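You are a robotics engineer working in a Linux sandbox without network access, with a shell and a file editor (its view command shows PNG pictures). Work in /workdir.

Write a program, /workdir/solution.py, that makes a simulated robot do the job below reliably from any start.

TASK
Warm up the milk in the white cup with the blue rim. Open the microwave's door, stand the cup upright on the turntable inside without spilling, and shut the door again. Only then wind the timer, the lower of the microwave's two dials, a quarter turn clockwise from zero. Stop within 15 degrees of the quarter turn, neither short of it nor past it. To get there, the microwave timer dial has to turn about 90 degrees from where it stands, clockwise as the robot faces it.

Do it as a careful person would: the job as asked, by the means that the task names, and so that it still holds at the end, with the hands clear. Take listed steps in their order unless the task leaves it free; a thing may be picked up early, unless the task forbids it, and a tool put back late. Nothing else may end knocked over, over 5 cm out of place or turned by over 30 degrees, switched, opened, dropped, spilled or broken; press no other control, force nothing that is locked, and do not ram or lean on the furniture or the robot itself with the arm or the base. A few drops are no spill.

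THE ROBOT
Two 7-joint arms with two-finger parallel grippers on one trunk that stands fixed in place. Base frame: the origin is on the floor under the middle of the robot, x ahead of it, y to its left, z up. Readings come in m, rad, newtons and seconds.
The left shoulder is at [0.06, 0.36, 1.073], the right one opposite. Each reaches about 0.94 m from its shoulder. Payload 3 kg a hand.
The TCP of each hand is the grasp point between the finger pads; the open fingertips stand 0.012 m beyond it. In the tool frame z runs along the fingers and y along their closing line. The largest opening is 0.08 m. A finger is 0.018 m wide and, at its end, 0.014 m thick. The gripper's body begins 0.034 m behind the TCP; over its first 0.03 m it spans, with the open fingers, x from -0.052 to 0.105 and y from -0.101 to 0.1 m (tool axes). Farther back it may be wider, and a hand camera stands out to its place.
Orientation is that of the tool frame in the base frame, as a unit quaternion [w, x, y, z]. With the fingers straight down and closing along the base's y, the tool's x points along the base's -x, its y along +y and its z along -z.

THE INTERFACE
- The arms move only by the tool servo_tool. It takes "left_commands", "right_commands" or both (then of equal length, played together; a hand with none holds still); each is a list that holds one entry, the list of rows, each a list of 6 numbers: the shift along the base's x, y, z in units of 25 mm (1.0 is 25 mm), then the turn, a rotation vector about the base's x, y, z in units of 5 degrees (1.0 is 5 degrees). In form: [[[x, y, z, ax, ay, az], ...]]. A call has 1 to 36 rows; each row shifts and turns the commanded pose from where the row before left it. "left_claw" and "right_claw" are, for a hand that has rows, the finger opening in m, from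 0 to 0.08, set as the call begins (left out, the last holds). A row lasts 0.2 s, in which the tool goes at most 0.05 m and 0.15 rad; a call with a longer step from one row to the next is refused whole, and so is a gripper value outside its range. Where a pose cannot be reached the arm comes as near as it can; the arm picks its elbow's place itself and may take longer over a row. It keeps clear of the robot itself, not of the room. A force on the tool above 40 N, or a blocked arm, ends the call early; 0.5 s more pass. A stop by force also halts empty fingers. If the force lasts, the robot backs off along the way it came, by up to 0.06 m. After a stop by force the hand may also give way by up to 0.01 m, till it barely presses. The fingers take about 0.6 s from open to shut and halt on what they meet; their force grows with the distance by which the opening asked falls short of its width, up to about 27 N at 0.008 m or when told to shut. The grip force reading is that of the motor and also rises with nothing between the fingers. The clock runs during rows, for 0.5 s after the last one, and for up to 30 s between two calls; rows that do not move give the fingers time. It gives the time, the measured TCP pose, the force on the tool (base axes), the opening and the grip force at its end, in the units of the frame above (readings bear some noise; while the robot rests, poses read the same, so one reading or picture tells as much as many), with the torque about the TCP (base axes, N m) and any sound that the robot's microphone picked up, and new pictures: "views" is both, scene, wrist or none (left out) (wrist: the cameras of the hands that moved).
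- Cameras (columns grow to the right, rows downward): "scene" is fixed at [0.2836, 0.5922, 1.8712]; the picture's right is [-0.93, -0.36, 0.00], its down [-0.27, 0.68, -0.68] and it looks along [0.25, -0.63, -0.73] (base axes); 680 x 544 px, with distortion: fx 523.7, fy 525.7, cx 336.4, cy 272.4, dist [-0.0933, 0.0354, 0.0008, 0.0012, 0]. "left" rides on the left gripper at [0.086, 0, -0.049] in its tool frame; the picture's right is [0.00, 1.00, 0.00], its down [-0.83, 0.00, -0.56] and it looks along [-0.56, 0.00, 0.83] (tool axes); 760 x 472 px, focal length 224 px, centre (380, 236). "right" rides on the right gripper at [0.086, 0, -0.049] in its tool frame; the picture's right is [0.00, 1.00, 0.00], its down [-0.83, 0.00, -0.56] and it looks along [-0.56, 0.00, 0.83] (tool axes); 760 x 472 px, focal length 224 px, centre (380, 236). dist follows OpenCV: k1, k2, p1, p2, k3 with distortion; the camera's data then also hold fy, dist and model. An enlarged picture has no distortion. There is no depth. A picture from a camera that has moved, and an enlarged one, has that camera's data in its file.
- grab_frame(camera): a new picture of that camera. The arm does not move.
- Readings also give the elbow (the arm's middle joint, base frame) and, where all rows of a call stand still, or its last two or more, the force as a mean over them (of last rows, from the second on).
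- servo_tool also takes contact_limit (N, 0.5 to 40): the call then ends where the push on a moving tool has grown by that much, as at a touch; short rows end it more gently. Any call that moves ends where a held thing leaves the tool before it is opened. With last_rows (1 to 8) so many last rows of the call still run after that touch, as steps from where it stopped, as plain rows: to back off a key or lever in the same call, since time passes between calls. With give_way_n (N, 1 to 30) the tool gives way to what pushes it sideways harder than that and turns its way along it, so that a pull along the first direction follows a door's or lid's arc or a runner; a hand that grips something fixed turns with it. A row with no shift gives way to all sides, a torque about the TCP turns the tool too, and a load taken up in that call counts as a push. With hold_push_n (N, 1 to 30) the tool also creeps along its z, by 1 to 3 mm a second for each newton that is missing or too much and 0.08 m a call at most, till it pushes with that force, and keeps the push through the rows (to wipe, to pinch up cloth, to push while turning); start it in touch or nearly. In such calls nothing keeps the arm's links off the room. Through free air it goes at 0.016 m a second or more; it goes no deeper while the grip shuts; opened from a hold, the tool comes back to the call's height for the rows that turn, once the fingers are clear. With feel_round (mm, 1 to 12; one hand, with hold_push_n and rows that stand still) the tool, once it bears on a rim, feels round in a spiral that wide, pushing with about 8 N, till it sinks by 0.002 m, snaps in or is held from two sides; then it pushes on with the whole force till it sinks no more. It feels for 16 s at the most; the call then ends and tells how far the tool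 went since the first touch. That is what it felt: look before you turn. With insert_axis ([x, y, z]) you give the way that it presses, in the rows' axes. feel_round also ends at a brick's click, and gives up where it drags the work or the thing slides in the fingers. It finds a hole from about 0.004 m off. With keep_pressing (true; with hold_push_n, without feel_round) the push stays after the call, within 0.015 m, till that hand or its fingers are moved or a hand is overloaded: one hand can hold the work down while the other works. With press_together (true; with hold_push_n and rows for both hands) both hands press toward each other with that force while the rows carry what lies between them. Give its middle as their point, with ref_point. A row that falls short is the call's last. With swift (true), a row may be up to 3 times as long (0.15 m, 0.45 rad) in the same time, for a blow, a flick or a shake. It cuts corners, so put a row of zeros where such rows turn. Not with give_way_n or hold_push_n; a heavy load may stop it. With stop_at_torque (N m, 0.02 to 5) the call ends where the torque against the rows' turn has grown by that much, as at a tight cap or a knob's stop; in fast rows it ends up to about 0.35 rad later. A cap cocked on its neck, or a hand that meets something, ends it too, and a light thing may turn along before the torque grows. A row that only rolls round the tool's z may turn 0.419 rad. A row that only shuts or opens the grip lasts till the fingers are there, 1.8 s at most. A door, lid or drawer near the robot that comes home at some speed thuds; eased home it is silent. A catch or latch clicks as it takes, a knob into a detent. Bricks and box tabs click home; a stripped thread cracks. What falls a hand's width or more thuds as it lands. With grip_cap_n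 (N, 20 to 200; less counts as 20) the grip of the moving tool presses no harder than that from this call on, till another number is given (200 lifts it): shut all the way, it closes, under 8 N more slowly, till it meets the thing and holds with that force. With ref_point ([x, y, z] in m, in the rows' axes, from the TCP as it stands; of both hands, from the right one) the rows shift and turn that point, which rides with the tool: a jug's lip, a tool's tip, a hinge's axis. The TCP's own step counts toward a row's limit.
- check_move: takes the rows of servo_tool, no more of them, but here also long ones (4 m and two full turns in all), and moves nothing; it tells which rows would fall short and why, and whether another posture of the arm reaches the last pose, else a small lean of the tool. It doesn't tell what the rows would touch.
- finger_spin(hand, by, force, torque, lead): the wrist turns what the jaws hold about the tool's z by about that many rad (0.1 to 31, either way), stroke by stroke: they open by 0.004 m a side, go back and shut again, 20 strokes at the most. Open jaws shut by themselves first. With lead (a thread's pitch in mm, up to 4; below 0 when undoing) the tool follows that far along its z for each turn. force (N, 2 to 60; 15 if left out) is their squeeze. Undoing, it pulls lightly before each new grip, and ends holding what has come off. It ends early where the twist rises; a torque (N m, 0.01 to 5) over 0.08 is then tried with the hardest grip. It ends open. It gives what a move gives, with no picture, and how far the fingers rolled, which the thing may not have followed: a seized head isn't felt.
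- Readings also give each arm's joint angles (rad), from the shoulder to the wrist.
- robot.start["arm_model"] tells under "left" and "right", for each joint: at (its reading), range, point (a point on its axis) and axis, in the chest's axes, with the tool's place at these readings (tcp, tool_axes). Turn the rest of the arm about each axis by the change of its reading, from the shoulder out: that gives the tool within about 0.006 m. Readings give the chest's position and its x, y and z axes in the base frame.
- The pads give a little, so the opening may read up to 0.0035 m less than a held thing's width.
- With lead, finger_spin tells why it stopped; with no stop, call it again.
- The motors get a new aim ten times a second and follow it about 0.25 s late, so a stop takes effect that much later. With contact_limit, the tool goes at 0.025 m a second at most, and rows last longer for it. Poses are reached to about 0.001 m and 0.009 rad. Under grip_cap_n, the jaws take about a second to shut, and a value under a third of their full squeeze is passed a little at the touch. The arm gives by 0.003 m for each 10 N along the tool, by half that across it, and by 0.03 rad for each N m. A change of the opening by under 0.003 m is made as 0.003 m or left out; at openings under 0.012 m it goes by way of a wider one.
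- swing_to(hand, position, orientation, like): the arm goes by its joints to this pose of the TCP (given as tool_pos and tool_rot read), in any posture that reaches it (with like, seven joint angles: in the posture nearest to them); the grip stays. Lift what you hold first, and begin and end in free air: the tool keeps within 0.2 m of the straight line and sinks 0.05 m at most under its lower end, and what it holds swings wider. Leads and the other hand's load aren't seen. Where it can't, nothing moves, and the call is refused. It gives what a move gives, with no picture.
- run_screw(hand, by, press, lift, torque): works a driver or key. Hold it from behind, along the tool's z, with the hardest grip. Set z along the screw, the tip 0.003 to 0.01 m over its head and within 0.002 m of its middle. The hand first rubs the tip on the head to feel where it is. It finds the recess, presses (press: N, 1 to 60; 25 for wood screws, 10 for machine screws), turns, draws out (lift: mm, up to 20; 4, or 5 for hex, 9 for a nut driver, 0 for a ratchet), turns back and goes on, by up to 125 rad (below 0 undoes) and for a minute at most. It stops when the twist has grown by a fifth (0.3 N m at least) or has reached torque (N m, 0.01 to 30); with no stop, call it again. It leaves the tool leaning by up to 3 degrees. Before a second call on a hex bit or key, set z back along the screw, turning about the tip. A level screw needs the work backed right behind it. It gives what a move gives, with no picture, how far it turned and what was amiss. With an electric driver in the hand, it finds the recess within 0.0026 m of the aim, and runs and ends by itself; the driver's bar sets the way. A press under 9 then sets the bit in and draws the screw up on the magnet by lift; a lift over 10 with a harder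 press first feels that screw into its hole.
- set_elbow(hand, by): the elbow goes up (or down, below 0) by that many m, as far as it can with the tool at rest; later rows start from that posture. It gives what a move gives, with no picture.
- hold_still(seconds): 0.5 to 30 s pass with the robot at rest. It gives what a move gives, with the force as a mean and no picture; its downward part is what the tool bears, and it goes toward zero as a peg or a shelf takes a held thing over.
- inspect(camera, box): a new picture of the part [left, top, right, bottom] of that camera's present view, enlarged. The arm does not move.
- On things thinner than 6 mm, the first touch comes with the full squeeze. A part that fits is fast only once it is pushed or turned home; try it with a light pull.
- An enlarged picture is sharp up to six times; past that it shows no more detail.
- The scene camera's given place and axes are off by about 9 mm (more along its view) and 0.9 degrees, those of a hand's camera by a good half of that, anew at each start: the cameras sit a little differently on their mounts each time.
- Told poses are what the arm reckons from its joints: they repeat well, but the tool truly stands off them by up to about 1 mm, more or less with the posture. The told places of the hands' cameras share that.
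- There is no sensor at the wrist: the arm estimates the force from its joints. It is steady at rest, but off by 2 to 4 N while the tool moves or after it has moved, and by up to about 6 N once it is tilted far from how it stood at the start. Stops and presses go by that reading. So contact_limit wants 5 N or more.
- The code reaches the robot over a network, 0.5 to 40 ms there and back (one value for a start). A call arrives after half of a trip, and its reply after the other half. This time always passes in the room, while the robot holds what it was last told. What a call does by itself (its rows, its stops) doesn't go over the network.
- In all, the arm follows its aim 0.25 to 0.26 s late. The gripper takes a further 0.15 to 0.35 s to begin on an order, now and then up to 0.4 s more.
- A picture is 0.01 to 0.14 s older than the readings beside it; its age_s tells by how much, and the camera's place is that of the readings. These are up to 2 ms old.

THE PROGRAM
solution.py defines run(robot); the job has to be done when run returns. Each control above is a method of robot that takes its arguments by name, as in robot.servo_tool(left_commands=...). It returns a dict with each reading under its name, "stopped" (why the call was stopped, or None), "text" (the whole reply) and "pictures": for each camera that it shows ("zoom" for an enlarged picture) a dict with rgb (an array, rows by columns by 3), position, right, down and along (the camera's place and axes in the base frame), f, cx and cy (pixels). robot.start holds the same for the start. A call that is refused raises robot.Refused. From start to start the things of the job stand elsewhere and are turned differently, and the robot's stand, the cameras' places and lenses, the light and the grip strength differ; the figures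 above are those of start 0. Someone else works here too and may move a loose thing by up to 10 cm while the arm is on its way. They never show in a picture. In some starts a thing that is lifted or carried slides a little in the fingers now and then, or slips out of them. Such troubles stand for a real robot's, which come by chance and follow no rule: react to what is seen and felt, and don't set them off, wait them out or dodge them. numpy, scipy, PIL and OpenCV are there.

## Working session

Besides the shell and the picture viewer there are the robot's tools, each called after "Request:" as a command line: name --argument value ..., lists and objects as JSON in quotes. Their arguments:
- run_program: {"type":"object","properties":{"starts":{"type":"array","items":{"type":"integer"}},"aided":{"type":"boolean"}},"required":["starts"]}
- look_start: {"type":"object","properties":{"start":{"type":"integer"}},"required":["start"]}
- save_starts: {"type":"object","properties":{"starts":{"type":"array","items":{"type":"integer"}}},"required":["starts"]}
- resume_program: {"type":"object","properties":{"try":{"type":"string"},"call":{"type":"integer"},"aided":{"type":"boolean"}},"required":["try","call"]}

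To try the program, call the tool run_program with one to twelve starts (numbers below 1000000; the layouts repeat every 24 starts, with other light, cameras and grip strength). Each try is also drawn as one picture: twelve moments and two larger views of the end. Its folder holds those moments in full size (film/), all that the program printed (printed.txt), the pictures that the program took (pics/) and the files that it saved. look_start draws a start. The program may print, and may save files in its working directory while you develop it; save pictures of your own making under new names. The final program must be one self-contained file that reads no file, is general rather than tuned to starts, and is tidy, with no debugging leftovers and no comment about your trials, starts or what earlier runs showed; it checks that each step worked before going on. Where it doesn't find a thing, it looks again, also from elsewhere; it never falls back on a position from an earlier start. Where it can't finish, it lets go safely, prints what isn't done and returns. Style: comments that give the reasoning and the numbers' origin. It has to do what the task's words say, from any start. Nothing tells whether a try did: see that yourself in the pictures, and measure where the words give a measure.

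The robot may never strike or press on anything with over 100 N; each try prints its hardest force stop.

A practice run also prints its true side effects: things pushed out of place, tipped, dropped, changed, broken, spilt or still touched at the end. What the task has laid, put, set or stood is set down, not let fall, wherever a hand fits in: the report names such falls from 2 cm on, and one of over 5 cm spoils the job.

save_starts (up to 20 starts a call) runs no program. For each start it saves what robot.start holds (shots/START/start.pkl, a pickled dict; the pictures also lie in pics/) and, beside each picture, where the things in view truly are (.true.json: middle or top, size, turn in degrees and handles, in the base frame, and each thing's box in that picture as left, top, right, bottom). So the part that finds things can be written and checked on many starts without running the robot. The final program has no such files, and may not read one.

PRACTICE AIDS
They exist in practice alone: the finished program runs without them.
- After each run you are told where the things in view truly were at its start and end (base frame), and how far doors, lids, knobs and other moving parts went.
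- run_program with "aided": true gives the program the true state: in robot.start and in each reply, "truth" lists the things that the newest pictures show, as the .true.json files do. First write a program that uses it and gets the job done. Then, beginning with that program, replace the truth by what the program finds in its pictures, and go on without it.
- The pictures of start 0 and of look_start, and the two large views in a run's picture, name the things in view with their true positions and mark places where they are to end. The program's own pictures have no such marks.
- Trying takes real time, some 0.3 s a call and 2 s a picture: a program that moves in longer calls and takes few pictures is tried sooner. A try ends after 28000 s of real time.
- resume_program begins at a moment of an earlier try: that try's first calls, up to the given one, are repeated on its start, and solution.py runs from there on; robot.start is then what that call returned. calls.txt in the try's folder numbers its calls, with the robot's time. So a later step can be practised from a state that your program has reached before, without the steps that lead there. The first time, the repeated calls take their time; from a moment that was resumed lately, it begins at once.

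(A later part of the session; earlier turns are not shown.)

Request:
run_program --starts '[48,49,50,51,52,53,54,55,56,57,58,59]' --aided true

```text
start 48: the program ran to its end; ended at 379 s after 241 calls; force stops 0; side effects: none; picture: runs/012_start48/film.png
truly, at the start (base frame, m): microwave door middle [0.706, 0.046, 1.001], turned to 0.0 degrees (shut 0.0, open 100.0); coffee cup middle [0.762, -0.054, 1.16], turned -172.0 degrees; microwave timer dial middle [0.678, -0.184, 0.957], turned to 0.0 degrees (shut 0.0, open 300.0); microwave power dial middle [0.678, -0.184, 1.054], turned to 180.0 degrees (shut 0.0, open 180.0); allspice drawer middle [0.933, -0.175, 1.34], slid to 0.0 (shut 0.0, open 0.117); savory drawer middle [0.933, -0.297, 1.34], slid to 0.0 (shut 0.0, open 0.117); cake plate middle [0.929, -0.105, 1.428], turned -178.0 degrees; cake plate middle [0.928, -0.106, 1.437], turned 180.0 degrees; cake plate middle [0.927, -0.105, 1.446], turned -179.0 degrees; cake plate middle [0.929, -0.105, 1.455], turned 180.0 degrees; cloves drawer middle [0.933, -0.175, 1.245], slid to 0.0 (shut 0.0, open 0.117); cinnamon drawer middle [0.933, -0.297, 1.245], slid to 0.0 (shut 0.0, open 0.117); spice tin lid middle [0.938, -0.297, 1.255], turned -90.0 degrees; paprika drawer middle [0.933, -0.053, 1.34], slid to 0.0 (shut 0.0, open 0.117); dinner plate middle [0.937, -0.37, 1.437], turned -178.0 degrees; dinner plate middle [0.937, -0.371, 1.446], turned 179.0 degrees
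truly, at the end (base frame, m): microwave door middle [0.706, 0.046, 1.001], turned to -0.0 degrees (shut 0.0, open 100.0); coffee cup middle [0.878, 0.052, 0.942], turned 66.0 degrees; microwave plate top [0.872, 0.037, 0.912], turned 38.0 degrees; microwave timer dial middle [0.678, -0.184, 0.957], turned to 88.3 degrees (shut 0.0, open 300.0)
truly, parts that move: microwave door turns from 0 (shut) to 100 (open) degrees: 0 at the start, 0 to 100 on the way, -0 at the end; microwave timer dial turns from 0 (shut) to 300 (open) degrees: 0 at the start, 0 to 91.9 on the way, 88.3 at the end; microwave power dial turns from 0 (shut) to 180 (open) degrees: 180 at the start, 180 to 180 on the way, 180 at the end; allspice drawer slides from 0 (shut) to 117 (open) mm: 0 at the start, 0 to 0 on the way, 0 at the end; savory drawer slides from 0 (shut) to 117 (open) mm: 0 at the start, 0 to 0 on the way, 0 at the end; cloves drawer slides from 0 (shut) to 117 (open) mm: 0 at the start, 0 to 0 on the way, 0 at the end; cinnamon drawer slides from 0 (shut) to 117 (open) mm: 0 at the start, 0 to 0 on the way, 0 at the end; paprika drawer slides from 0 (shut) to 117 (open) mm: 0 at the start, 0 to 0 on the way, 0 at the end
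   NOT THERE
   NOT THERE
   NOT THERE
   dial seen 91.0 contrast 8.07 true 91.0
      reach left  t 379.4 [-1.155 -0.353 -0.038  2.002 -0.009  1.698 -0.288] astray 0.005 cpu 0.5
The milk is in the microwave, the door is shut and the timer is wound.

start 49: the program ran to its end; ended at 363 s after 239 calls; force stops 0; side effects: none; picture: runs/012_start49/film.png
truly, at the start (base frame, m): microwave door middle [0.749, 0.108, 1.001], turned to 0.0 degrees (shut 0.0, open 100.0); coffee cup middle [0.806, 0.176, 1.16], turned -94.0 degrees; microwave plate top [0.873, 0.219, 0.912], turned -45.0 degrees; microwave timer dial middle [0.892, -0.074, 0.957], turned to 0.0 degrees (shut 0.0, open 300.0); fennel drawer middle [0.808, 0.371, 1.34], slid to 0.0 (shut 0.0, open 0.117); pepper drawer middle [0.808, 0.371, 1.245], slid to 0.0 (shut 0.0, open 0.117); dinner plate middle [0.868, 0.331, 1.428], turned -137.0 degrees; dinner plate middle [0.868, 0.331, 1.437], turned -136.0 degrees
truly, at the end (base frame, m): microwave door middle [0.749, 0.108, 1.001], turned to -0.0 degrees (shut 0.0, open 100.0); coffee cup middle [0.922, 0.189, 0.942], turned 58.0 degrees; microwave timer dial middle [0.892, -0.074, 0.957], turned to 89.2 degrees (shut 0.0, open 300.0); hand brush middle [0.424, 0.721, 0.924], turned -135.0 degrees; lighter trigger middle [0.26, 0.91, 0.91], slid to -0.0 (shut 0.0, open 0.005); stick lighter middle [0.231, 0.882, 0.895], turned -135.0 degrees; poker middle [0.358, 0.806, 0.893], turned -132.0 degrees; kindling stick middle [0.148, 0.982, 0.893], turned -138.0 degrees; kindling stick middle [0.115, 1.012, 0.893], turned -137.0 degrees
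truly, parts that move: microwave door turns from 0 (shut) to 100 (open) degrees: 0 at the start, 0 to 99.1 on the way, -0 at the end; microwave timer dial turns from 0 (shut) to 300 (open) degrees: 0 at the start, 0 to 92.1 on the way, 89.2 at the end; fennel drawer slides from 0 (shut) to 117 (open) mm: 0 at the start, 0 to 0 on the way, 0 at the end; pepper drawer slides from 0 (shut) to 117 (open) mm: 0 at the start, 0 to 0 on the way, 0 at the end; caraway drawer slides from 0 (shut) to 117 (open) mm: 0 at the start, 0 to 0 on the way, 0 at the end; ginger drawer slides from 0 (shut) to 117 (open) mm: 0 at the start, 0 to 0 on the way, 0 at the end; nutmeg drawer slides from 0 (shut) to 117 (open) mm: 0 at the start, 0 to 0 on the way, 0 at the end; paprika drawer slides from 0 (shut) to 117 (open) mm: 0 at the start, 0 to 0 on the way, 0 at the end
The milk is in the microwave, the door is shut and the timer is wound.

start 50: the program ran to its end; ended at 247 s after 144 calls; force stops 0; side effects: none; picture: runs/012_start50/film.png
truly, at the start (base frame, m): microwave door middle [0.706, 0.246, 1.001], turned to 0.0 degrees (shut 0.0, open 100.0); coffee cup middle [0.819, 0.069, 1.16], turned 81.0 degrees; microwave timer dial middle [0.678, 0.016, 0.957], turned to 0.0 degrees (shut 0.0, open 300.0); microwave power dial middle [0.678, 0.016, 1.054], turned to 180.0 degrees (shut 0.0, open 180.0)
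truly, at the end (base frame, m): microwave door middle [0.706, 0.246, 1.001], turned to 0.0 degrees (shut 0.0, open 100.0); coffee cup middle [0.892, 0.246, 0.942], turned -51.0 degrees; microwave timer dial middle [0.678, 0.016, 0.957], turned to 88.3 degrees (shut 0.0, open 300.0)
truly, parts that move: microwave door turns from 0 (shut) to 100 (open) degrees: 0 at the start, 0 to 99.4 on the way, 0 at the end; microwave timer dial turns from 0 (shut) to 300 (open) degrees: 0 at the start, 0 to 92.5 on the way, 88.3 at the end; microwave power dial turns from 0 (shut) to 180 (open) degrees: 180 at the start, 180 to 180 on the way, 180 at the end; mace drawer slides from 0 (shut) to 117 (open) mm: 0 at the start, 0 to 0 on the way, 0 at the end; bay drawer slides from 0 (shut) to 117 (open) mm: 0 at the start, 0 to 0 on the way, 0 at the end; lovage drawer slides from 0 (shut) to 117 (open) mm: 0 at the start, 0 to 0 on the way, 0 at the end; soda maker gas button slides from 0 (shut) to 4 (open) mm: -0 at the start, -0 to -0 on the way, -0 at the end; soda maker head slides from 0 (shut) to 36 (open) mm: 0.6 at the start, 0.6 to 0.6 on the way, 0.6 at the end
  HOP FAILED 0.125 left [-0.855 -0.794  0.719  2.103  0.593  1.122 -0.065] [-1.2483 -1.0882  0.7937  2.0615  0.9745  1.3924 -0.3045] None
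      HOP FAILED 0.102 left [-0.827 -0.843  0.948  2.136  0.703  0.941 -0.003] [-1.0758 -1.1254  0.9643  2.0976  1.0304  1.1798 -0.1889] None
      HOP FAILED 0.077 left [-1.21  -1.201  1.302  2.101  1.274  1.011 -0.272] [-1.2965 -1.4568  1.2096  2.0923  1.4677  1.2375 -0.3128] None
      HOP FAILED 0.08 left [-1.208 -1.192  1.306  2.101  1.262  1.    -0.262] [-1.2965 -1.4568  1.2096  2.0923  1.4677  1.2375 -0.3128] None
      reach left REACH FAILED t 55.4 [-1.208 -1.192  1.306  2.101  1.262  1.    -0.262] astray 0.080 cpu 0.1
   TRAVEL FAILED
   dial seen 92.0 contrast 8.56 true 91.6
      reach left  t 246.8 [-1.159 -0.351 -0.035  2.    -0.007  1.7   -0.291] astray 0.004 cpu 0.6
The milk is in the microwave, the door is shut and the timer is wound.

start 51: the program ran to its end; ended at 236 s after 133 calls; force stops 0; side effects: none; picture: runs/012_start51/film.png
truly, at the start (base frame, m): microwave door middle [0.806, -0.254, 1.001], turned to 0.0 degrees (shut 0.0, open 100.0); coffee cup middle [0.909, -0.294, 1.16], turned -98.0 degrees; microwave timer dial middle [0.778, -0.484, 0.957], turned to 0.0 degrees (shut 0.0, open 300.0)
truly, at the end (base frame, m): microwave door middle [0.806, -0.254, 1.001], turned to 0.0 degrees (shut 0.0, open 100.0); coffee cup middle [0.983, -0.25, 0.942], turned 45.0 degrees; microwave timer dial middle [0.778, -0.484, 0.957], turned to 89.5 degrees (shut 0.0, open 300.0)
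truly, parts that move: microwave door turns from 0 (shut) to 100 (open) degrees: 0 at the start, 0 to 99.4 on the way, 0 at the end; microwave timer dial turns from 0 (shut) to 300 (open) degrees: 0 at the start, 0 to 92.8 on the way, 89.5 at the end; microwave power dial turns from 0 (shut) to 180 (open) degrees: 180 at the start, 180 to 180 on the way, 180 at the end; caraway drawer slides from 0 (shut) to 117 (open) mm: 0 at the start, 0 to 0 on the way, 0 at the end; pepper drawer slides from 0 (shut) to 117 (open) mm: 0 at the start, 0 to 0 on the way, 0 at the end; microwave turntable turns from 0 (shut) to 90 (open) degrees: 0 at the start, 0 to 915.4 on the way, 915.4 at the end; fennel drawer slides from 0 (shut) to 117 (open) mm: 0 at the start, 0 to 0 on the way, 0 at the end; ginger drawer slides from 0 (shut) to 117 (open) mm: 0 at the start, 0 to 0 on the way, 0 at the end
The milk is in the microwave, the door is shut and the timer is wound.

start 52: the program ran to its end; ended at 314 s after 176 calls; force stops 0; side effects: none; picture: runs/012_start52/film.png
truly, at the start (base frame, m): microwave door middle [0.706, 0.046, 1.001], turned to 0.0 degrees (shut 0.0, open 100.0); coffee cup middle [0.739, -0.165, 1.16], turned 113.0 degrees; microwave timer dial middle [0.678, -0.184, 0.957], turned to 0.0 degrees (shut 0.0, open 300.0)
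truly, at the end (base frame, m): microwave door middle [0.706, 0.046, 1.001], turned to -0.0 degrees (shut 0.0, open 100.0); coffee cup middle [0.864, 0.025, 0.942], turned -118.0 degrees; microwave timer dial middle [0.678, -0.184, 0.957], turned to 89.0 degrees (shut 0.0, open 300.0)
truly, parts that move: microwave door turns from 0 (shut) to 100 (open) degrees: 0 at the start, 0 to 99.1 on the way, -0 at the end; microwave timer dial turns from 0 (shut) to 300 (open) degrees: 0 at the start, 0 to 92.9 on the way, 89 at the end; microwave power dial turns from 0 (shut) to 180 (open) degrees: 180 at the start, 180 to 180 on the way, 180 at the end; pepper drawer slides from 0 (shut) to 117 (open) mm: 0 at the start, 0 to 0 on the way, 0 at the end; fennel drawer slides from 0 (shut) to 117 (open) mm: 0 at the start, 0 to 0 on the way, 0 at the end; caraway drawer slides from 0 (shut) to 117 (open) mm: 0 at the start, 0 to 0 on the way, 0 at the end; ginger drawer slides from 0 (shut) to 117 (open) mm: 0 at the start, 0 to 0 on the way, 0 at the end; nutmeg drawer slides from 0 (shut) to 117 (open) mm: 0 at the start, 0 to 0 on the way, 0 at the end
      HOP FAILED 0.14 right [ 1.717 -1.04  -1.33   2.093 -0.545  0.431 -3.649] [-1.3142  1.3736  1.888   2.0379 -1.0531  0.6522 -3.3539] None
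      HOP FAILED 0.147 right [-0.962  0.635  1.641  1.442 -1.787 -0.569 -1.784] [-0.902   1.1759  2.0655  1.8504 -1.008  -0.0297 -3.0858] None
   NOT THERE
   dial seen 92.0 contrast 9.69 true 92.0
      reach left  t 314.3 [-1.157 -0.351 -0.035  2.    -0.007  1.703 -0.288] astray 0.004 cpu 0.4
The milk is in the microwave, the door is shut and the timer is wound.

start 53: the program ran to its end; ended at 247 s after 137 calls; force stops 0; side effects: none; picture: runs/012_start53/film.png
truly, at the start (base frame, m): microwave door middle [0.706, 0.146, 1.001], turned to 0.0 degrees (shut 0.0, open 100.0); coffee cup middle [0.805, 0.075, 1.16], turned -62.0 degrees; microwave timer dial middle [0.678, -0.084, 0.957], turned to 0.0 degrees (shut 0.0, open 300.0); fennel drawer middle [0.933, 0.291, 1.34], slid to 0.0 (shut 0.0, open 0.117)
truly, at the end (base frame, m): microwave door middle [0.706, 0.146, 1.001], turned to -0.0 degrees (shut 0.0, open 100.0); coffee cup middle [0.885, 0.144, 0.942], turned 16.0 degrees; microwave timer dial middle [0.678, -0.084, 0.957], turned to 89.4 degrees (shut 0.0, open 300.0)
truly, parts that move: microwave door turns from 0 (shut) to 100 (open) degrees: 0 at the start, 0 to 99.6 on the way, -0 at the end; microwave timer dial turns from 0 (shut) to 300 (open) degrees: 0 at the start, 0 to 92.4 on the way, 89.4 at the end; fennel drawer slides from 0 (shut) to 117 (open) mm: 0 at the start, 0 to 0 on the way, 0 at the end; soda maker gas button slides from 0 (shut) to 4 (open) mm: -0 at the start, -0 to -0 on the way, -0 at the end; soda maker head slides from 0 (shut) to 36 (open) mm: 0.6 at the start, 0.6 to 0.6 on the way, 0.6 at the end; microwave power dial turns from 0 (shut) to 180 (open) degrees: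 180 at the start, 180 to 180 on the way, 180 at the end; caraway drawer slides from 0 (shut) to 117 (open) mm: 0 at the start, 0 to 0 on the way, 0 at the end; ginger drawer slides from 0 (shut) to 117 (open) mm: 0 at the start, 0 to 0 on the way, 0 at the end
The milk is in the microwave, the door is shut and the timer is wound.

start 54: the program ran to its end; ended at 232 s after 130 calls; force stops 0; side effects: none; picture: runs/012_start54/film.png
truly, at the start (base frame, m): microwave door middle [0.806, -0.254, 1.001], turned to 0.0 degrees (shut 0.0, open 100.0); coffee cup middle [0.946, -0.299, 1.16], turned -1.0 degrees; microwave plate top [0.972, -0.263, 0.912], turned -90.0 degrees; microwave timer dial middle [0.778, -0.484, 0.957], turned to 0.0 degrees (shut 0.0, open 300.0)
truly, at the end (base frame, m): microwave door middle [0.806, -0.254, 1.001], turned to 0.0 degrees (shut 0.0, open 100.0); coffee cup middle [0.971, -0.247, 0.942], turned 96.0 degrees; microwave timer dial middle [0.778, -0.484, 0.957], turned to 89.4 degrees (shut 0.0, open 300.0)
truly, parts that move: microwave door turns from 0 (shut) to 100 (open) degrees: 0 at the start, 0 to 99.1 on the way, 0 at the end; microwave timer dial turns from 0 (shut) to 300 (open) degrees: 0 at the start, 0 to 92.8 on the way, 89.4 at the end; microwave power dial turns from 0 (shut) to 180 (open) degrees: 180 at the start, 180 to 180 on the way, 180 at the end; caraway drawer slides from 0 (shut) to 117 (open) mm: 0 at the start, 0 to 0 on the way, 0 at the end; pepper drawer slides from 0 (shut) to 117 (open) mm: 0 at the start, 0 to 0 on the way, 0 at the end; microwave turntable turns from 0 (shut) to 90 (open) degrees: 0 at the start, 0 to 1011.8 on the way, 1011.8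 at the end; dresser left drawer slides from 0 (shut) to 328 (open) mm: 0 at the start, 0 to 0 on the way, 0 at the end; cloves drawer slides from 0 (shut) to 117 (open) mm: 0 at the start, 0 to 0 on the way, 0 at the end
The milk is in the microwave, the door is shut and the timer is wound.

start 55: the program ran to its end; ended at 247 s after 135 calls; force stops 0; side effects: none; picture: runs/012_start55/film.png
truly, at the start (base frame, m): microwave door middle [0.756, 0.196, 1.001], turned to 0.0 degrees (shut 0.0, open 100.0); coffee cup middle [0.914, 0.265, 1.16], turned 17.0 degrees; microwave timer dial middle [0.728, -0.034, 0.957], turned to 0.0 degrees (shut 0.0, open 300.0)
truly, at the end (base frame, m): microwave door middle [0.756, 0.196, 1.001], turned to -0.0 degrees (shut 0.0, open 100.0); coffee cup middle [0.928, 0.151, 0.942], turned 176.0 degrees; microwave timer dial middle [0.728, -0.034, 0.957], turned to 88.6 degrees (shut 0.0, open 300.0)
truly, parts that move: microwave door turns from 0 (shut) to 100 (open) degrees: 0 at the start, 0 to 98.9 on the way, -0 at the end; microwave timer dial turns from 0 (shut) to 300 (open) degrees: 0 at the start, 0 to 92.2 on the way, 88.6 at the end; soda maker gas button slides from 0 (shut) to 4 (open) mm: -0 at the start, -0 to -0 on the way, -0 at the end; soda maker head slides from 0 (shut) to 36 (open) mm: 0.6 at the start, 0.6 to 0.6 on the way, 0.6 at the end; microwave power dial turns from 0 (shut) to 180 (open) degrees: 180 at the start, 180 to 180 on the way, 180 at the end; ginger drawer slides from 0 (shut) to 117 (open) mm: 0 at the start, 0 to 0 on the way, 0 at the end; paprika drawer slides from 0 (shut) to 117 (open) mm: 0 at the start, 0 to 0 on the way, 0 at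 the end; caraway drawer slides from 0 (shut) to 117 (open) mm: 0 at the start, 0 to 0 on the way, 0 at the end
The milk is in the microwave, the door is shut and the timer is wound.

start 56: the program ran to its end; ended at 253 s after 136 calls; force stops 0; side effects: none; picture: runs/012_start56/film.png
truly, at the start (base frame, m): microwave door middle [0.706, 0.146, 1.001], turned to 0.0 degrees (shut 0.0, open 100.0); coffee cup middle [0.856, 0.101, 1.16], turned 1.0 degrees; microwave plate top [0.872, 0.137, 0.912], turned -90.0 degrees; microwave timer dial middle [0.678, -0.084, 0.957], turned to 0.0 degrees (shut 0.0, open 300.0)
truly, at the end (base frame, m): microwave door middle [0.706, 0.146, 1.001], turned to 0.0 degrees (shut 0.0, open 100.0); coffee cup middle [0.874, 0.154, 0.942], turned 87.0 degrees; microwave plate top [0.872, 0.137, 0.912], turned -14.0 degrees; microwave timer dial middle [0.678, -0.084, 0.957], turned to 89.4 degrees (shut 0.0, open 300.0)
truly, parts that move: microwave door turns from 0 (shut) to 100 (open) degrees: 0 at the start, 0 to 99.5 on the way, 0 at the end; microwave timer dial turns from 0 (shut) to 300 (open) degrees: 0 at the start, 0 to 92.4 on the way, 89.4 at the end; soda maker gas button slides from 0 (shut) to 4 (open) mm: -0 at the start, -0 to -0 on the way, -0 at the end; soda maker head slides from 0 (shut) to 36 (open) mm: 0.6 at the start, 0.6 to 0.6 on the way, 0.6 at the end; microwave power dial turns from 0 (shut) to 180 (open) degrees: 180 at the start, 180 to 180 on the way, 180 at the end; caraway drawer slides from 0 (shut) to 117 (open) mm: 0 at the start, 0 to 0 on the way, 0 at the end; ginger drawer slides from 0 (shut) to 117 (open) mm: 0 at the start, 0 to 0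 on the way, 0 at the end; pepper drawer slides from 0 (shut) to 117 (open) mm: 0 at the start, 0 to 0 on the way, 0 at the end
The milk is in the microwave, the door is shut and the timer is wound.

start 57: the program ran to its end; ended at 261 s after 143 calls; force stops 0; side effects: none; picture: runs/012_start57/film.png
truly, at the start (base frame, m): microwave door middle [0.706, -0.054, 1.001], turned to 0.0 degrees (shut 0.0, open 100.0); coffee cup middle [0.869, -0.294, 1.16], turned 79.0 degrees; microwave timer dial middle [0.678, -0.284, 0.957], turned to 0.0 degrees (shut 0.0, open 300.0); microwave power dial middle [0.678, -0.284, 1.054], turned to 180.0 degrees (shut 0.0, open 180.0)
truly, at the end (base frame, m): microwave door middle [0.706, -0.054, 1.001], turned to -0.0 degrees (shut 0.0, open 100.0); coffee cup middle [0.88, -0.056, 0.942], turned -102.0 degrees; microwave timer dial middle [0.678, -0.284, 0.957], turned to 88.6 degrees (shut 0.0, open 300.0)
truly, parts that move: microwave door turns from 0 (shut) to 100 (open) degrees: 0 at the start, 0 to 99.2 on the way, -0 at the end; microwave timer dial turns from 0 (shut) to 300 (open) degrees: 0 at the start, 0 to 92.4 on the way, 88.6 at the end; microwave power dial turns from 0 (shut) to 180 (open) degrees: 180 at the start, 180 to 180 on the way, 180 at the end; fennel drawer slides from 0 (shut) to 117 (open) mm: 0 at the start, 0 to 0 on the way, 0 at the end; pepper drawer slides from 0 (shut) to 117 (open) mm: 0 at the start, 0 to 0 on the way, 0 at the end; caraway drawer slides from 0 (shut) to 117 (open) mm: 0 at the start, 0 to 0 on the way, 0 at the end; paprika drawer slides from 0 (shut) to 117 (open) mm: 0 at the start, 0 to 0 on the way, 0 at the end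; nutmeg drawer slides from 0 (shut) to 117 (open) mm: 0 at the start, 0 to 0 on the way, 0 at the end
The milk is in the microwave, the door is shut and the timer is wound.

start 58: the program ran to its end; ended at 195 s after 132 calls; force stops 0; side effects: none; picture: runs/012_start58/film.png
truly, at the start (base frame, m): microwave door middle [0.706, -0.054, 1.001], turned to 0.0 degrees (shut 0.0, open 100.0); coffee cup middle [0.854, -0.164, 1.16], turned 147.0 degrees; microwave timer dial middle [0.678, -0.284, 0.957], turned to 0.0 degrees (shut 0.0, open 300.0); microwave power dial middle [0.678, -0.284, 1.054], turned to 180.0 degrees (shut 0.0, open 180.0); savory drawer middle [0.933, -0.397, 1.34], slid to 0.0 (shut 0.0, open 0.117); allspice drawer middle [0.933, -0.275, 1.34], slid to 0.0 (shut 0.0, open 0.117); dinner plate middle [0.937, -0.47, 1.437], turned -178.0 degrees; dinner plate middle [0.937, -0.471, 1.446], turned 179.0 degrees; cinnamon drawer middle [0.933, -0.397, 1.245], slid to 0.0 (shut 0.0, open 0.117); dinner plate middle [0.939, -0.471, 1.455], turned 177.0 degrees; lovage drawer middle [0.933, -0.519, 1.34], slid to 0.0 (shut 0.0, open 0.117); cloves drawer middle [0.933, -0.275, 1.245], slid to 0.0 (shut 0.0, open 0.117); cake plate middle [0.928, -0.206, 1.437], turned 180.0 degrees; cake plate middle [0.929, -0.205, 1.428], turned -178.0 degrees; cake plate middle [0.927, -0.205, 1.446], turned -179.0 degrees; cake plate middle [0.929, -0.205, 1.455], turned 180.0 degrees
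truly, at the end (base frame, m): microwave door middle [0.52, 0.132, 1.001], turned to 99.2 degrees (shut 0.0, open 100.0); coffee cup middle [0.779, -0.049, 1.16], turned 94.0 degrees; microwave plate top [0.872, -0.062, 0.912], turned -90.0 degrees; microwave timer dial middle [0.678, -0.284, 0.957], turned to 0.0 degrees (shut 0.0, open 300.0)
truly, parts that move: microwave door turns from 0 (shut) to 100 (open) degrees: 0 at the start, 0 to 99.2 on the way, 99.2 at the end; microwave timer dial turns from 0 (shut) to 300 (open) degrees: 0 at the start, 0 to 0 on the way, 0 at the end; microwave power dial turns from 0 (shut) to 180 (open) degrees: 180 at the start, 180 to 180 on the way, 180 at the end; savory drawer slides from 0 (shut) to 117 (open) mm: 0 at the start, 0 to 0 on the way, 0 at the end; allspice drawer slides from 0 (shut) to 117 (open) mm: 0 at the start, 0 to 0 on the way, 0 at the end; cinnamon drawer slides from 0 (shut) to 117 (open) mm: 0 at the start, 0 to 0 on the way, 0 at the end; lovage drawer slides from 0 (shut) to 117 (open) mm: 0 at the start, 0 to 0 on the way, 0 at the end; cloves drawer slides from 0 (shut) to 117 (open) mm: 0 at the start, 0 to 0 on the way, 0 at the end
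 0.539  1.712  1.895 -1.452  0.302 -2.314] [-0.8942  0.8469  1.8215  1.8973 -1.6954  0.5752 -2.3092] None
      HOP FAILED 0.118 right [-1.066  0.939  1.625  1.915 -1.726  0.215 -2.339] [-1.0057  1.3581  1.8277  1.9578 -1.9099  0.5785 -2.4761] None
      HOP FAILED 0.067 right [-0.942  0.742  1.751  1.96  -2.311  0.14  -2.019] [-0.8995  0.9644  1.8003  2.0254 -2.1944  0.3016 -2.3141] None
      HOP FAILED 0.21 right [-1.033  0.586  1.4    1.897 -1.531 -0.084 -2.258] [-1.0057  1.3581  1.8277  1.9578 -1.9099  0.5785 -2.4761] None
      reach right REACH FAILED t 152.5 [-1.033  0.586  1.4    1.897 -1.531 -0.084 -2.258] astray 0.210 cpu 0.9
   TRAVEL FAILED
   TRAVEL FAILED
Stopped: neither arm has a clear way to the cup. Not done: stand the cup on the turntable, shut the door, wind the timer.
      reach right  t 195.2 [-1.166 -0.351 -0.024  2.    -0.007  1.7   -0.284] astray 0.003 cpu 0.5

start 59: the program ran to its end; ended at 242 s after 134 calls; force stops 0; side effects: none; picture: runs/012_start59/film.png
truly, at the start (base frame, m): microwave door middle [0.806, 0.346, 1.001], turned to 0.0 degrees (shut 0.0, open 100.0); coffee cup middle [0.862, 0.362, 1.16], turned 75.0 degrees; microwave timer dial middle [0.778, 0.116, 0.957], turned to 0.0 degrees (shut 0.0, open 300.0)
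truly, at the end (base frame, m): microwave door middle [0.806, 0.346, 1.001], turned to -0.0 degrees (shut 0.0, open 100.0); coffee cup middle [0.959, 0.348, 0.942], turned 143.0 degrees; microwave plate top [0.972, 0.337, 0.912], turned 28.0 degrees; microwave timer dial middle [0.778, 0.116, 0.957], turned to 89.0 degrees (shut 0.0, open 300.0)
truly, parts that move: microwave door turns from 0 (shut) to 100 (open) degrees: 0 at the start, 0 to 99.5 on the way, -0 at the end; microwave timer dial turns from 0 (shut) to 300 (open) degrees: 0 at the start, 0 to 92.4 on the way, 89 at the end; soda maker gas button slides from 0 (shut) to 4 (open) mm: -0 at the start, -0 to -0 on the way, -0 at the end; soda maker head slides from 0 (shut) to 36 (open) mm: 0.6 at the start, 0.6 to 0.6 on the way, 0.6 at the end; microwave power dial turns from 0 (shut) to 180 (open) degrees: 180 at the start, 180 to 180 on the way, 180 at the end; caraway drawer slides from 0 (shut) to 117 (open) mm: 0 at the start, 0 to 0 on the way, 0 at the end; nutmeg drawer slides from 0 (shut) to 117 (open) mm: 0 at the start, 0 to 0 on the way, 0 at the end; ginger drawer slides from 0 (shut) to 117 (open) mm: 0 at the start, 0 to 0 on the way, 0 at the end
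The milk is in the microwave, the door is shut and the timer is wound.
```

```bash
cd /workdir; python dev/sum.py '012_*' '011_*15'; cat > dev/lg.sh <<'EOF'
# usage: lg.sh run from to  (log without still rows)
cut -c1-${W:-190} /workdir/runs/$1/log.txt | sed 's/np.float64//g; s/array//g' | grep -v "^      play" | sed -n "${2:-1},${3:-999}p"
EOF
echo; sh dev/lg.sh 012_start58 18
```

```text
011_start15 oven 1.1mm 0.08 Fmax 9 t 318.4 do:R1.15 do:L1.12 ca:- st:L1.19 ca:L0.98 do:L1.12 do:L1.25 di:R1.40
       HOP FAILED 0.061 right [ 0.88   0.019 -1.018  1.965  1.096  1.141  0.641] [-0.0186  0.0107 -0.1096  1.9643  1.0799  1.1299  0.6478] None
012_start48 oven 1.9mm -0.22 Fmax 10 t 379.4 do:L0.96 ca:- st:R1.41 ca:- st:R1.41 ca:- st:R1.41 ca:- st:R1.41 ca:R0.99 do:L1.12 di:L1.40
       NOT THERE
       take False
       NOT THERE
       take False
       NOT THERE
       take False
012_start49 oven 2.3mm -0.17 Fmax 29 t 363.5 do:R0.96 ca:- st:L1.99 ca:- st:L1.98 ca:- st:L1.10 ca:R0.46 do:R1.48 di:R1.40
012_start50 oven 1.7mm 0.09 Fmax 7 t 246.8 do:L0.94 do:L1.10 ca:L0.96 do:L1.12 di:L1.40
       HOP FAILED 0.125 left [-0.855 -0.794  0.719  2.103  0.593  1.122 -0.065] [-1.2483 -1.0882  0.7937  2.0615  0.9745  1.3924 -0.3045] None
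       HOP FAILED 0.102 left [-0.827 -0.843  0.948  2.136  0.703  0.941 -0.003] [-1.0758 -1.1254  0.9643  2.0976  1.0304  1.1798 -0.1889] None
       HOP FAILED 0.077 left [-1.21  -1.201  1.302  2.101  1.274  1.011 -0.272] [-1.2965 -1.4568  1.2096  2.0923  1.4677  1.2375 -0.3128] None
       HOP FAILED 0.08 left [-1.208 -1.192  1.306  2.101  1.262  1.    -0.262] [-1.2965 -1.4568  1.2096  2.0923  1.4677  1.2375 -0.3128] None
       reach left REACH FAILED t 55.4 [-1.208 -1.192  1.306  2.101  1.262  1.    -0.262] astray 0.080 cpu 0.1
       TRAVEL FAILED
012_start51 oven 1.0mm -0.25 Fmax 11 t 236.3 do:R0.96 ca:R0.99 do:R1.52 di:R0.67
012_start52 oven 1.9mm -0.0 Fmax 16 t 314.3 do:L0.96 ca:R0.97 ca:R0.95 do:L1.12 di:L1.40
       HOP FAILED 0.14 right [ 1.717 -1.04  -1.33   2.093 -0.545  0.431 -3.649] [-1.3142  1.3736  1.888   2.0379 -1.0531  0.6522 -3.3539] None
       HOP FAILED 0.147 right [-0.962  0.635  1.641  1.442 -1.787 -0.569 -1.784] [-0.902   1.1759  2.0655  1.8504 -1.008  -0.0297 -3.0858] None
       NOT THERE
       take False
012_start53 oven 1.3mm 0.01 Fmax 8 t 247.3 do:L0.96 ca:L0.99 do:L1.12 di:R1.40
012_start54 oven 1.8mm 0.01 Fmax 18 t 231.7 do:R0.96 ca:R0.99 do:R1.28 di:R0.68
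012_start55 oven 1.1mm 0.13 Fmax 12 t 247.3 do:L1.24 ca:L0.99 do:L1.57 di:R1.40
       found (([ 0.1557, -0.1095,  1.13  ]), (16.0)) true (([ 0.158 , -0.1075,  1.1296]), 17, 0)
012_start56 oven 1.5mm -0.22 Fmax 8 t 252.5 do:L0.96 ca:L0.99 do:L1.12 di:R1.40
012_start57 oven 2.3mm -0.28 Fmax 17 t 260.8 do:L0.96 ca:R0.93 do:L1.57 di:L1.40
012_start58 oven 0.7mm -0.04 Fmax 5 t 195.2 do:L0.96 ca:- st:R1.00 ca:R0.93 ca:R0.93 ca:R0.93 ca:R0.93
       HOP FAILED 0.086 right [-0.988  0.539  1.712  1.895 -1.452  0.302 -2.314] [-0.8942  0.8469  1.8215  1.8973 -1.6954  0.5752 -2.3092] None
       HOP FAILED 0.118 right [-1.066  0.939  1.625  1.915 -1.726  0.215 -2.339] [-1.0057  1.3581  1.8277  1.9578 -1.9099  0.5785 -2.4761] None
       HOP FAILED 0.067 right [-0.942  0.742  1.751  1.96  -2.311  0.14  -2.019] [-0.8995  0.9644  1.8003  2.0254 -2.1944  0.3016 -2.3141] None
       HOP FAILED 0.21 right [-1.033  0.586  1.4    1.897 -1.531 -0.084 -2.258] [-1.0057  1.3581  1.8277  1.9578 -1.9099  0.5785 -2.4761] None
       reach right REACH FAILED t 152.5 [-1.033  0.586  1.4    1.897 -1.531 -0.084 -2.258] astray 0.210 cpu 0.9
       TRAVEL FAILED
       HOP FAILED 0.146 right [-1.07   0.833  1.567  1.909 -1.67   0.124 -2.311] [-1.0057  1.3581  1.8277  1.9578 -1.9099  0.5785 -2.4761] None
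       HOP FAILED 0.131 right [-1.049  0.642  1.841  1.922 -1.595  0.098 -1.873] [-0.8567  1.0903  1.9662  1.954  -1.8366  0.4906 -1.9876] None
       HOP FAILED 0.089 right [-1.11   0.684  1.712  1.925 -1.553  0.059 -2.133] [-1.0274  1.      1.8344  1.9399 -1.7525  0.3383 -2.1745] None
       HOP FAILED 0.18 right [-1.059  0.702  1.484  1.901 -1.597  0.01  -2.285] [-1.0057  1.3581  1.8277  1.9578 -1.9099  0.5785 -2.4761] None
       reach right REACH FAILED t 159.9 [-1.059  0.702  1.484  1.901 -1.597  0.01  -2.285] astray 0.180 cpu 0.7
       TRAVEL FAILED
       HOP FAILED 0.083 right [-1.134  0.801  1.735  1.855 -1.915 -0.08  -2.07 ] [-1.075   1.0895  1.8494  1.9338 -1.8466  0.1629 -2.3702] None
       HOP FAILED 0.081 right [-1.059  1.072  1.693  1.929 -1.792  0.328 -2.37 ] [-1.0057  1.3581  1.8277  1.9578 -1.9099  0.5785 -2.4761] None
       HOP FAILED 0.13 right [-1.07   0.895  1.604  1.915 -1.695  0.183 -2.328] [-1.0057  1.3581  1.8277  1.9578 -1.9099  0.5785 -2.4761] None
       HOP FAILED 0.15 right [-1.073  0.819  1.562  1.911 -1.655  0.113 -2.309] [-1.0057  1.3581  1.8277  1.9578 -1.9099  0.5785 -2.4761] None
       reach right REACH FAILED t 174.0 [-1.073  0.819  1.562  1.911 -1.655  0.113 -2.309] astray 0.150 cpu 1.1
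       TRAVEL FAILED
       HOP FAILED 0.119 right [-0.967  0.843  1.6    1.772 -2.63  -0.145 -1.374] [-0.9963  1.2142  1.7141  1.9998 -1.9143  0.1623 -2.4018] None
       HOP FAILED 0.081 right [-1.058  1.073  1.695  1.929 -1.799  0.335 -2.361] [-1.0057  1.3581  1.8277  1.9578 -1.9099  0.5785 -2.4761] None
       HOP FAILED 0.084 right [-1.147  1.1    1.826  1.983 -2.14   0.199 -2.039] [-1.0699  1.3789  1.9135  2.043  -2.1066  0.4132 -2.2952] None
       HOP FAILED 0.152 right [-1.068  0.81   1.553  1.908 -1.653  0.105 -2.306] [-1.0057  1.3581  1.8277  1.9578 -1.9099  0.5785 -2.4761] None
       reach right REACH FAILED t 185.4 [-1.068  0.81   1.553  1.908 -1.653  0.105 -2.306] astray 0.152 cpu 0.8
       TRAVEL FAILED
       Stopped: neither arm has a clear way to the cup. Not done: stand the cup on the turntable, shut the door, wind the timer.
012_start59 oven 1.6mm -0.12 Fmax 12 t 241.8 do:L1.12 ca:L0.99 do:L1.31 di:L1.40

      reach right  t 42.7 [-1.152 -0.347 -0.038  1.998 -0.009  1.702 -0.288] astray 0.005 cpu 0.4
      reach left  t 52.1 [ 0.913  0.532 -0.051  1.304 -0.538  0.96   1.117] astray 0.002 cpu 0.5
refit [1.   0.96 1.   0.94 1.   0.9  1.  ] [0.6929 0.1185 0.0006] -0.04 (([0.6, 0.5, 0.6, 0.6, 0.5, 0.6, 0.7, 0.4, 0.6]), (-0.04))
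   door seen 99.1 share 0.65 true 99.2
door now 99.0 t 78.0
      reach left  t 81.3 [ 1.496  0.176 -0.744  1.716 -1.171  0.693 -1.602] astray 0.004 cpu 0.0
   view left [(0.0)]
   cup seen [ 0.1753 -0.291   1.13  ] share 0.85 err [0.5 0.1] elev 31 dist 0.33 n 18696 true head 147 tilt 0 # 11
   cup seen [ 0.1738 -0.2902  1.13  ] share 1.00 err [-1.   0.9] elev 31 dist 0.33 n 441 true head 147 tilt 0 # 12
      reach left  t 84.7 [ 0.564  0.173 -0.042  1.787 -0.681 -0.009 -2.456] astray 0.002 cpu 0.0
   view left [(0.0), (-30.0)]
   cup seen [ 0.1745 -0.2893  1.13  ] share 0.38 err [-0.3  1.8] elev 38 dist 0.30 n 18696 true head 147 tilt 0 # 13
   cup seen [ 0.1739 -0.2901  1.13  ] share 1.00 err [-0.9  1. ] elev 38 dist 0.30 n 441 true head 147 tilt 0 # 14
found (([ 0.1739, -0.2901,  1.13  ]), (148.0)) true (([ 0.1748, -0.2911,  1.1294]), 147, 0)
plan carry NONE
plan stage right room 1.00 hold=[20.     0.     0.062  0.004] yaw=0.0 end=-50.0 cpu 0.3
      reach left  t 94.7 [-1.154 -0.354 -0.037  2.004 -0.01   1.698 -0.291] astray 0.005 cpu 0.6
      reach right  t 102.1 [ 0.431  0.173 -0.265  1.754 -1.485  0.145 -1.555] astray 0.002 cpu 0.5
   cup seen [ 0.1725 -0.2899  1.13  ] share 1.00 err [-2.3  1.2] elev 53 dist 0.19 n 441 true head 147 tilt 0 # 15
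   cup seen [ 0.1723 -0.2897  1.13  ] share 1.00 err [-2.5  1.4] elev 47 dist 0.15 n 441 true head 147 tilt 0 # 16
   cup seen [ 0.1723 -0.2893  1.13  ] share 1.00 err [-2.4  1.8] elev 57 dist 0.13 n 441 true head 147 tilt 0 # 17
   cup seen [ 0.1723 -0.2892  1.13  ] share 0.80 err [-2.5  1.9] elev 78 dist 0.10 n 441 true head 147 tilt 0 # 18
take True
   hold [62.3  4.6] share 0.70 true [62.8  6.7] tilt 1 foot [ 0.1763 -0.2908  1.1294] # 19
   hold [62.5  4.5] share 0.70 true [63.3  6.3] tilt 1 foot [ 0.1763 -0.2908  1.1314] # 20
   hold [61.8  4.3] share 0.95 true [63.5  6.7] tilt 1 foot [ 0.0883 -0.2898  1.1344] # 21
   hold [61.6  4.5] share 1.00 true [63.1  7. ] tilt 1 foot [ 0.0874 -0.1834  1.1384] # 22
move_cup False t 129.9
      reach right  t 131.0 [ 0.916  0.56  -0.094  1.073 -1.136  1.595 -1.499] astray 0.003 cpu 0.0
   view right [(-45.0)]
   cup seen [ 0.0881 -0.1805  1.13  ] share 0.82 err [0.7 2.9] elev 47 dist 0.25 n 18696 true head 94 tilt 0 # 23
   cup seen [ 0.0874 -0.1806  1.13  ] share 0.95 err [0.1 2.8] elev 47 dist 0.25 n 441 true head 94 tilt 0 # 24
      reach right  t 134.6 [ 0.354 -0.188  0.168  2.14  -1.445  0.471 -1.473] astray 0.002 cpu 0.0
   view right [(-45.0), (0.0)]
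   cup seen [ 0.0871 -0.1813  1.13  ] share 0.93 err [-0.3  2.1] elev 39 dist 0.25 n 18696 true head 94 tilt 0 # 25
   cup seen [ 0.087  -0.1815  1.13  ] share 1.00 err [-0.4  1.9] elev 39 dist 0.25 n 441 true head 94 tilt 0 # 26
found (([ 0.0872, -0.1811,  1.13  ]), (94.0)) true (([ 0.0874, -0.1834,  1.1294]), 94, 0)
plan carry right room 0.93 hold=[18.     0.     0.046  0.006] yaw=37.5 spot=[ 0.18  -0.181  0.912] spot_yaw=-10.0 gate_yaw=-30.0 cpu 0.9
      HOP FAILED 0.086 right [-0.988  0.539  1.712  1.895 -1.452  0.302 -2.314] [-0.8942  0.8469  1.8215  1.8973 -1.6954  0.5752 -2.3092] None
      HOP FAILED 0.118 right [-1.066  0.939  1.625  1.915 -1.726  0.215 -2.339] [-1.0057  1.3581  1.8277  1.9578 -1.9099  0.5785 -2.4761] None
      HOP FAILED 0.067 right [-0.942  0.742  1.751  1.96  -2.311  0.14  -2.019] [-0.8995  0.9644  1.8003  2.0254 -2.1944  0.3016 -2.3141] None
      HOP FAILED 0.21 right [-1.033  0.586  1.4    1.897 -1.531 -0.084 -2.258] [-1.0057  1.3581  1.8277  1.9578 -1.9099  0.5785 -2.4761] None
      reach right REACH FAILED t 152.5 [-1.033  0.586  1.4    1.897 -1.531 -0.084 -2.258] astray 0.210 cpu 0.9
   TRAVEL FAILED
plan carry right room 0.93 hold=[18.     0.     0.046  0.006] yaw=37.5 spot=[ 0.18  -0.181  0.912] spot_yaw=-10.0 gate_yaw=-30.0 cpu 0.8
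      HOP FAILED 0.146 right [-1.07   0.833  1.567  1.909 -1.67   0.124 -2.311] [-1.0057  1.3581  1.8277  1.9578 -1.9099  0.5785 -2.4761] None
      HOP FAILED 0.131 right [-1.049  0.642  1.841  1.922 -1.595  0.098 -1.873] [-0.8567  1.0903  1.9662  1.954  -1.8366  0.4906 -1.9876] None
      HOP FAILED 0.089 right [-1.11   0.684  1.712  1.925 -1.553  0.059 -2.133] [-1.0274  1.      1.8344  1.9399 -1.7525  0.3383 -2.1745] None
      HOP FAILED 0.18 right [-1.059  0.702  1.484  1.901 -1.597  0.01  -2.285] [-1.0057  1.3581  1.8277  1.9578 -1.9099  0.5785 -2.4761] None
      reach right REACH FAILED t 159.9 [-1.059  0.702  1.484  1.901 -1.597  0.01  -2.285] astray 0.180 cpu 0.7
   TRAVEL FAILED
plan carry right room 0.93 hold=[18.     0.     0.046  0.006] yaw=37.5 spot=[ 0.18  -0.181  0.912] spot_yaw=-10.0 gate_yaw=-30.0 cpu 0.9
      HOP FAILED 0.083 right [-1.134  0.801  1.735  1.855 -1.915 -0.08  -2.07 ] [-1.075   1.0895  1.8494  1.9338 -1.8466  0.1629 -2.3702] None
      HOP FAILED 0.081 right [-1.059  1.072  1.693  1.929 -1.792  0.328 -2.37 ] [-1.0057  1.3581  1.8277  1.9578 -1.9099  0.5785 -2.4761] None
      HOP FAILED 0.13 right [-1.07   0.895  1.604  1.915 -1.695  0.183 -2.328] [-1.0057  1.3581  1.8277  1.9578 -1.9099  0.5785 -2.4761] None
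      HOP FAILED 0.15 right [-1.073  0.819  1.562  1.911 -1.655  0.113 -2.309] [-1.0057  1.3581  1.8277  1.9578 -1.9099  0.5785 -2.4761] None
      reach right REACH FAILED t 174.0 [-1.073  0.819  1.562  1.911 -1.655  0.113 -2.309] astray 0.150 cpu 1.1
   TRAVEL FAILED
plan carry right room 0.93 hold=[18.     0.     0.046  0.006] yaw=37.5 spot=[ 0.18  -0.181  0.912] spot_yaw=-10.0 gate_yaw=-30.0 cpu 0.9
      HOP FAILED 0.119 right [-0.967  0.843  1.6    1.772 -2.63  -0.145 -1.374] [-0.9963  1.2142  1.7141  1.9998 -1.9143  0.1623 -2.4018] None
      HOP FAILED 0.081 right [-1.058  1.073  1.695  1.929 -1.799  0.335 -2.361] [-1.0057  1.3581  1.8277  1.9578 -1.9099  0.5785 -2.4761] None
      HOP FAILED 0.084 right [-1.147  1.1    1.826  1.983 -2.14   0.199 -2.039] [-1.0699  1.3789  1.9135  2.043  -2.1066  0.4132 -2.2952] None
      HOP FAILED 0.152 right [-1.068  0.81   1.553  1.908 -1.653  0.105 -2.306] [-1.0057  1.3581  1.8277  1.9578 -1.9099  0.5785 -2.4761] None
      reach right REACH FAILED t 185.4 [-1.068  0.81   1.553  1.908 -1.653  0.105 -2.306] astray 0.152 cpu 0.8
   TRAVEL FAILED
Stopped: neither arm has a clear way to the cup. Not done: stand the cup on the turntable, shut the door, wind the timer.
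      reach right  t 195.2 [-1.166 -0.351 -0.024  2.    -0.007  1.7   -0.284] astray 0.003 cpu 0.5
```

```bash
cd /workdir; head -12 runs/012_start58/calls.txt | cut -c1-400; ls runs/012_start58 | tail -8; sh dev/lg.sh 012_start48 18 | grep -B3 -A1 "NOT THERE"; sh dev/lg.sh 012_start52 18 | grep -B12 -A12 "NOT THERE"
```

```text
1 0.1 s grab_frame
2 0.1 s grab_frame
3 1.2 s inspect
4 1.2 s inspect
5 3.8 s swing_to
6 5.4 s swing_to
7 7.0 s swing_to
8 8.6 s swing_to
9 10.2 s swing_to
10 10.2 s inspect
11 12.0 s swing_to
12 13.5 s swing_to
026_seecup.pkl
calls.txt
film
film.png
log.txt
pics
printed.txt
solution.py
   cup seen [ 0.0737 -0.2661  1.13  ] share 0.72 err [-10.6   4.4] elev 17 dist 0.17 n 441 true head -172 tilt 0 # 15
   cup seen [ 0.0707 -0.2635  1.13  ] share 0.68 err [-13.6   7. ] elev 12 dist 0.15 n 441 true head -172 tilt 0 # 16
   cup seen [ 0.0487 -0.259   1.13  ] share 0.30 err [-35.6  11.5] elev 6 dist 0.11 n 441 true head -172 tilt 0 # 17
   NOT THERE
take False
--
plan stage right room 1.41 hold=[ 52.    180.      0.053   0.   ] yaw=-40.0 end=50.0 cpu 1.0
      reach right  t 135.2 [ 0.279  0.799  0.932  0.744 -1.307  1.747  1.429] astray 0.003 cpu 0.6
   cup seen [ 0.0732 -0.2657  1.13  ] share 0.72 err [-11.1   4.8] elev 18 dist 0.17 n 441 true head -172 tilt 0 # 22
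   NOT THERE
take False
--
plan stage right room 1.41 hold=[ 52.    180.      0.053   0.   ] yaw=-40.0 end=50.0 cpu 1.0
      reach right  t 160.4 [ 0.597  0.663  0.127  0.777 -0.726  1.567  1.346] astray 0.004 cpu 0.7
   cup seen [ 0.075  -0.2634  1.13  ] share 0.65 err [-9.3  7.1] elev 18 dist 0.17 n 441 true head -172 tilt 0 # 27
   NOT THERE
take False
   cup seen [ 0.0512 -0.3966  1.13  ] share 1.00 err [-0.2  0.9] elev 32 dist 0.31 n 441 true head 113 tilt 0 # 12
      reach left  t 83.2 [ 1.045  0.609 -0.049  1.25  -1.384  1.213 -1.354] astray 0.004 cpu 0.5
   view left [(-15.0), (15.0)]
   cup seen [ 0.0516 -0.3972  1.13  ] share 1.00 err [0.2 0.3] elev 27 dist 0.18 n 18696 true head 113 tilt 0 # 13
   cup seen [ 0.0515 -0.3972  1.13  ] share 1.00 err [0.1 0.4] elev 27 dist 0.18 n 441 true head 113 tilt 0 # 14
found (([ 0.0513, -0.3969,  1.13  ]), (112.0)) true (([ 0.0514, -0.3975,  1.1297]), 113, 0)
plan carry right room 0.97 hold=[26.     0.     0.043  0.008] yaw=52.5 spot=[ 0.155 -0.181  0.912] spot_yaw=0.0 gate_yaw=20.0 cpu 2.7
      reach left  t 95.0 [-1.155 -0.349 -0.038  2.    -0.007  1.698 -0.288] astray 0.005 cpu 0.5
      HOP FAILED 0.14 right [ 1.717 -1.04  -1.33   2.093 -0.545  0.431 -3.649] [-1.3142  1.3736  1.888   2.0379 -1.0531  0.6522 -3.3539] None
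      HOP FAILED 0.147 right [-0.962  0.635  1.641  1.442 -1.787 -0.569 -1.784] [-0.902   1.1759  2.0655  1.8504 -1.008  -0.0297 -3.0858] None
      reach right  t 132.3 [-1.319  1.356  1.88   2.042 -1.026  0.632 -3.368] astray 0.005 cpu 2.5
   cup seen [ 0.0598 -0.3796  1.13  ] share 1.00 err [0.5 1.1] elev 49 dist 0.21 n 441 true head 98 tilt 0 # 15
   NOT THERE
take False
move_cup False t 135.9
      reach right  t 140.8 [-1.203 -0.276  1.869  1.752 -1.011  0.836 -1.567] astray 0.001 cpu 0.0
   view right [(-15.0)]
   cup seen [ 0.061  -0.3802  1.13  ] share 0.93 err [1.7 0.5] elev 34 dist 0.33 n 18696 true head 98 tilt 0 # 16
   cup seen [ 0.0609 -0.38    1.13  ] share 1.00 err [1.5 0.6] elev 34 dist 0.33 n 441 true head 98 tilt 0 # 17
      reach right  t 151.4 [-0.627 -0.552  0.696  2.356  1.717  0.614  1.553] astray 0.004 cpu 0.9
   view right [(-15.0), (30.0)]
   cup seen [ 0.0595 -0.3799  1.13  ] share 0.95 err [0.1 0.7] elev 39 dist 0.25 n 18696 true head 98 tilt 0 # 18
   cup seen [ 0.0594 -0.3799  1.13  ] share 1.00 err [0.  0.7] elev 39 dist 0.25 n 441 true head 98 tilt 0 # 19
found (([ 0.0601, -0.38  ,  1.13  ]), (98.0)) true (([ 0.0593, -0.3807,  1.1297]), 98, 0)
plan carry right room 0.95 hold=[12.     0.     0.05   0.006] yaw=37.5 spot=[ 0.18  -0.181  0.912] spot_yaw=0.0 gate_yaw=0.0 cpu 0.7
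```

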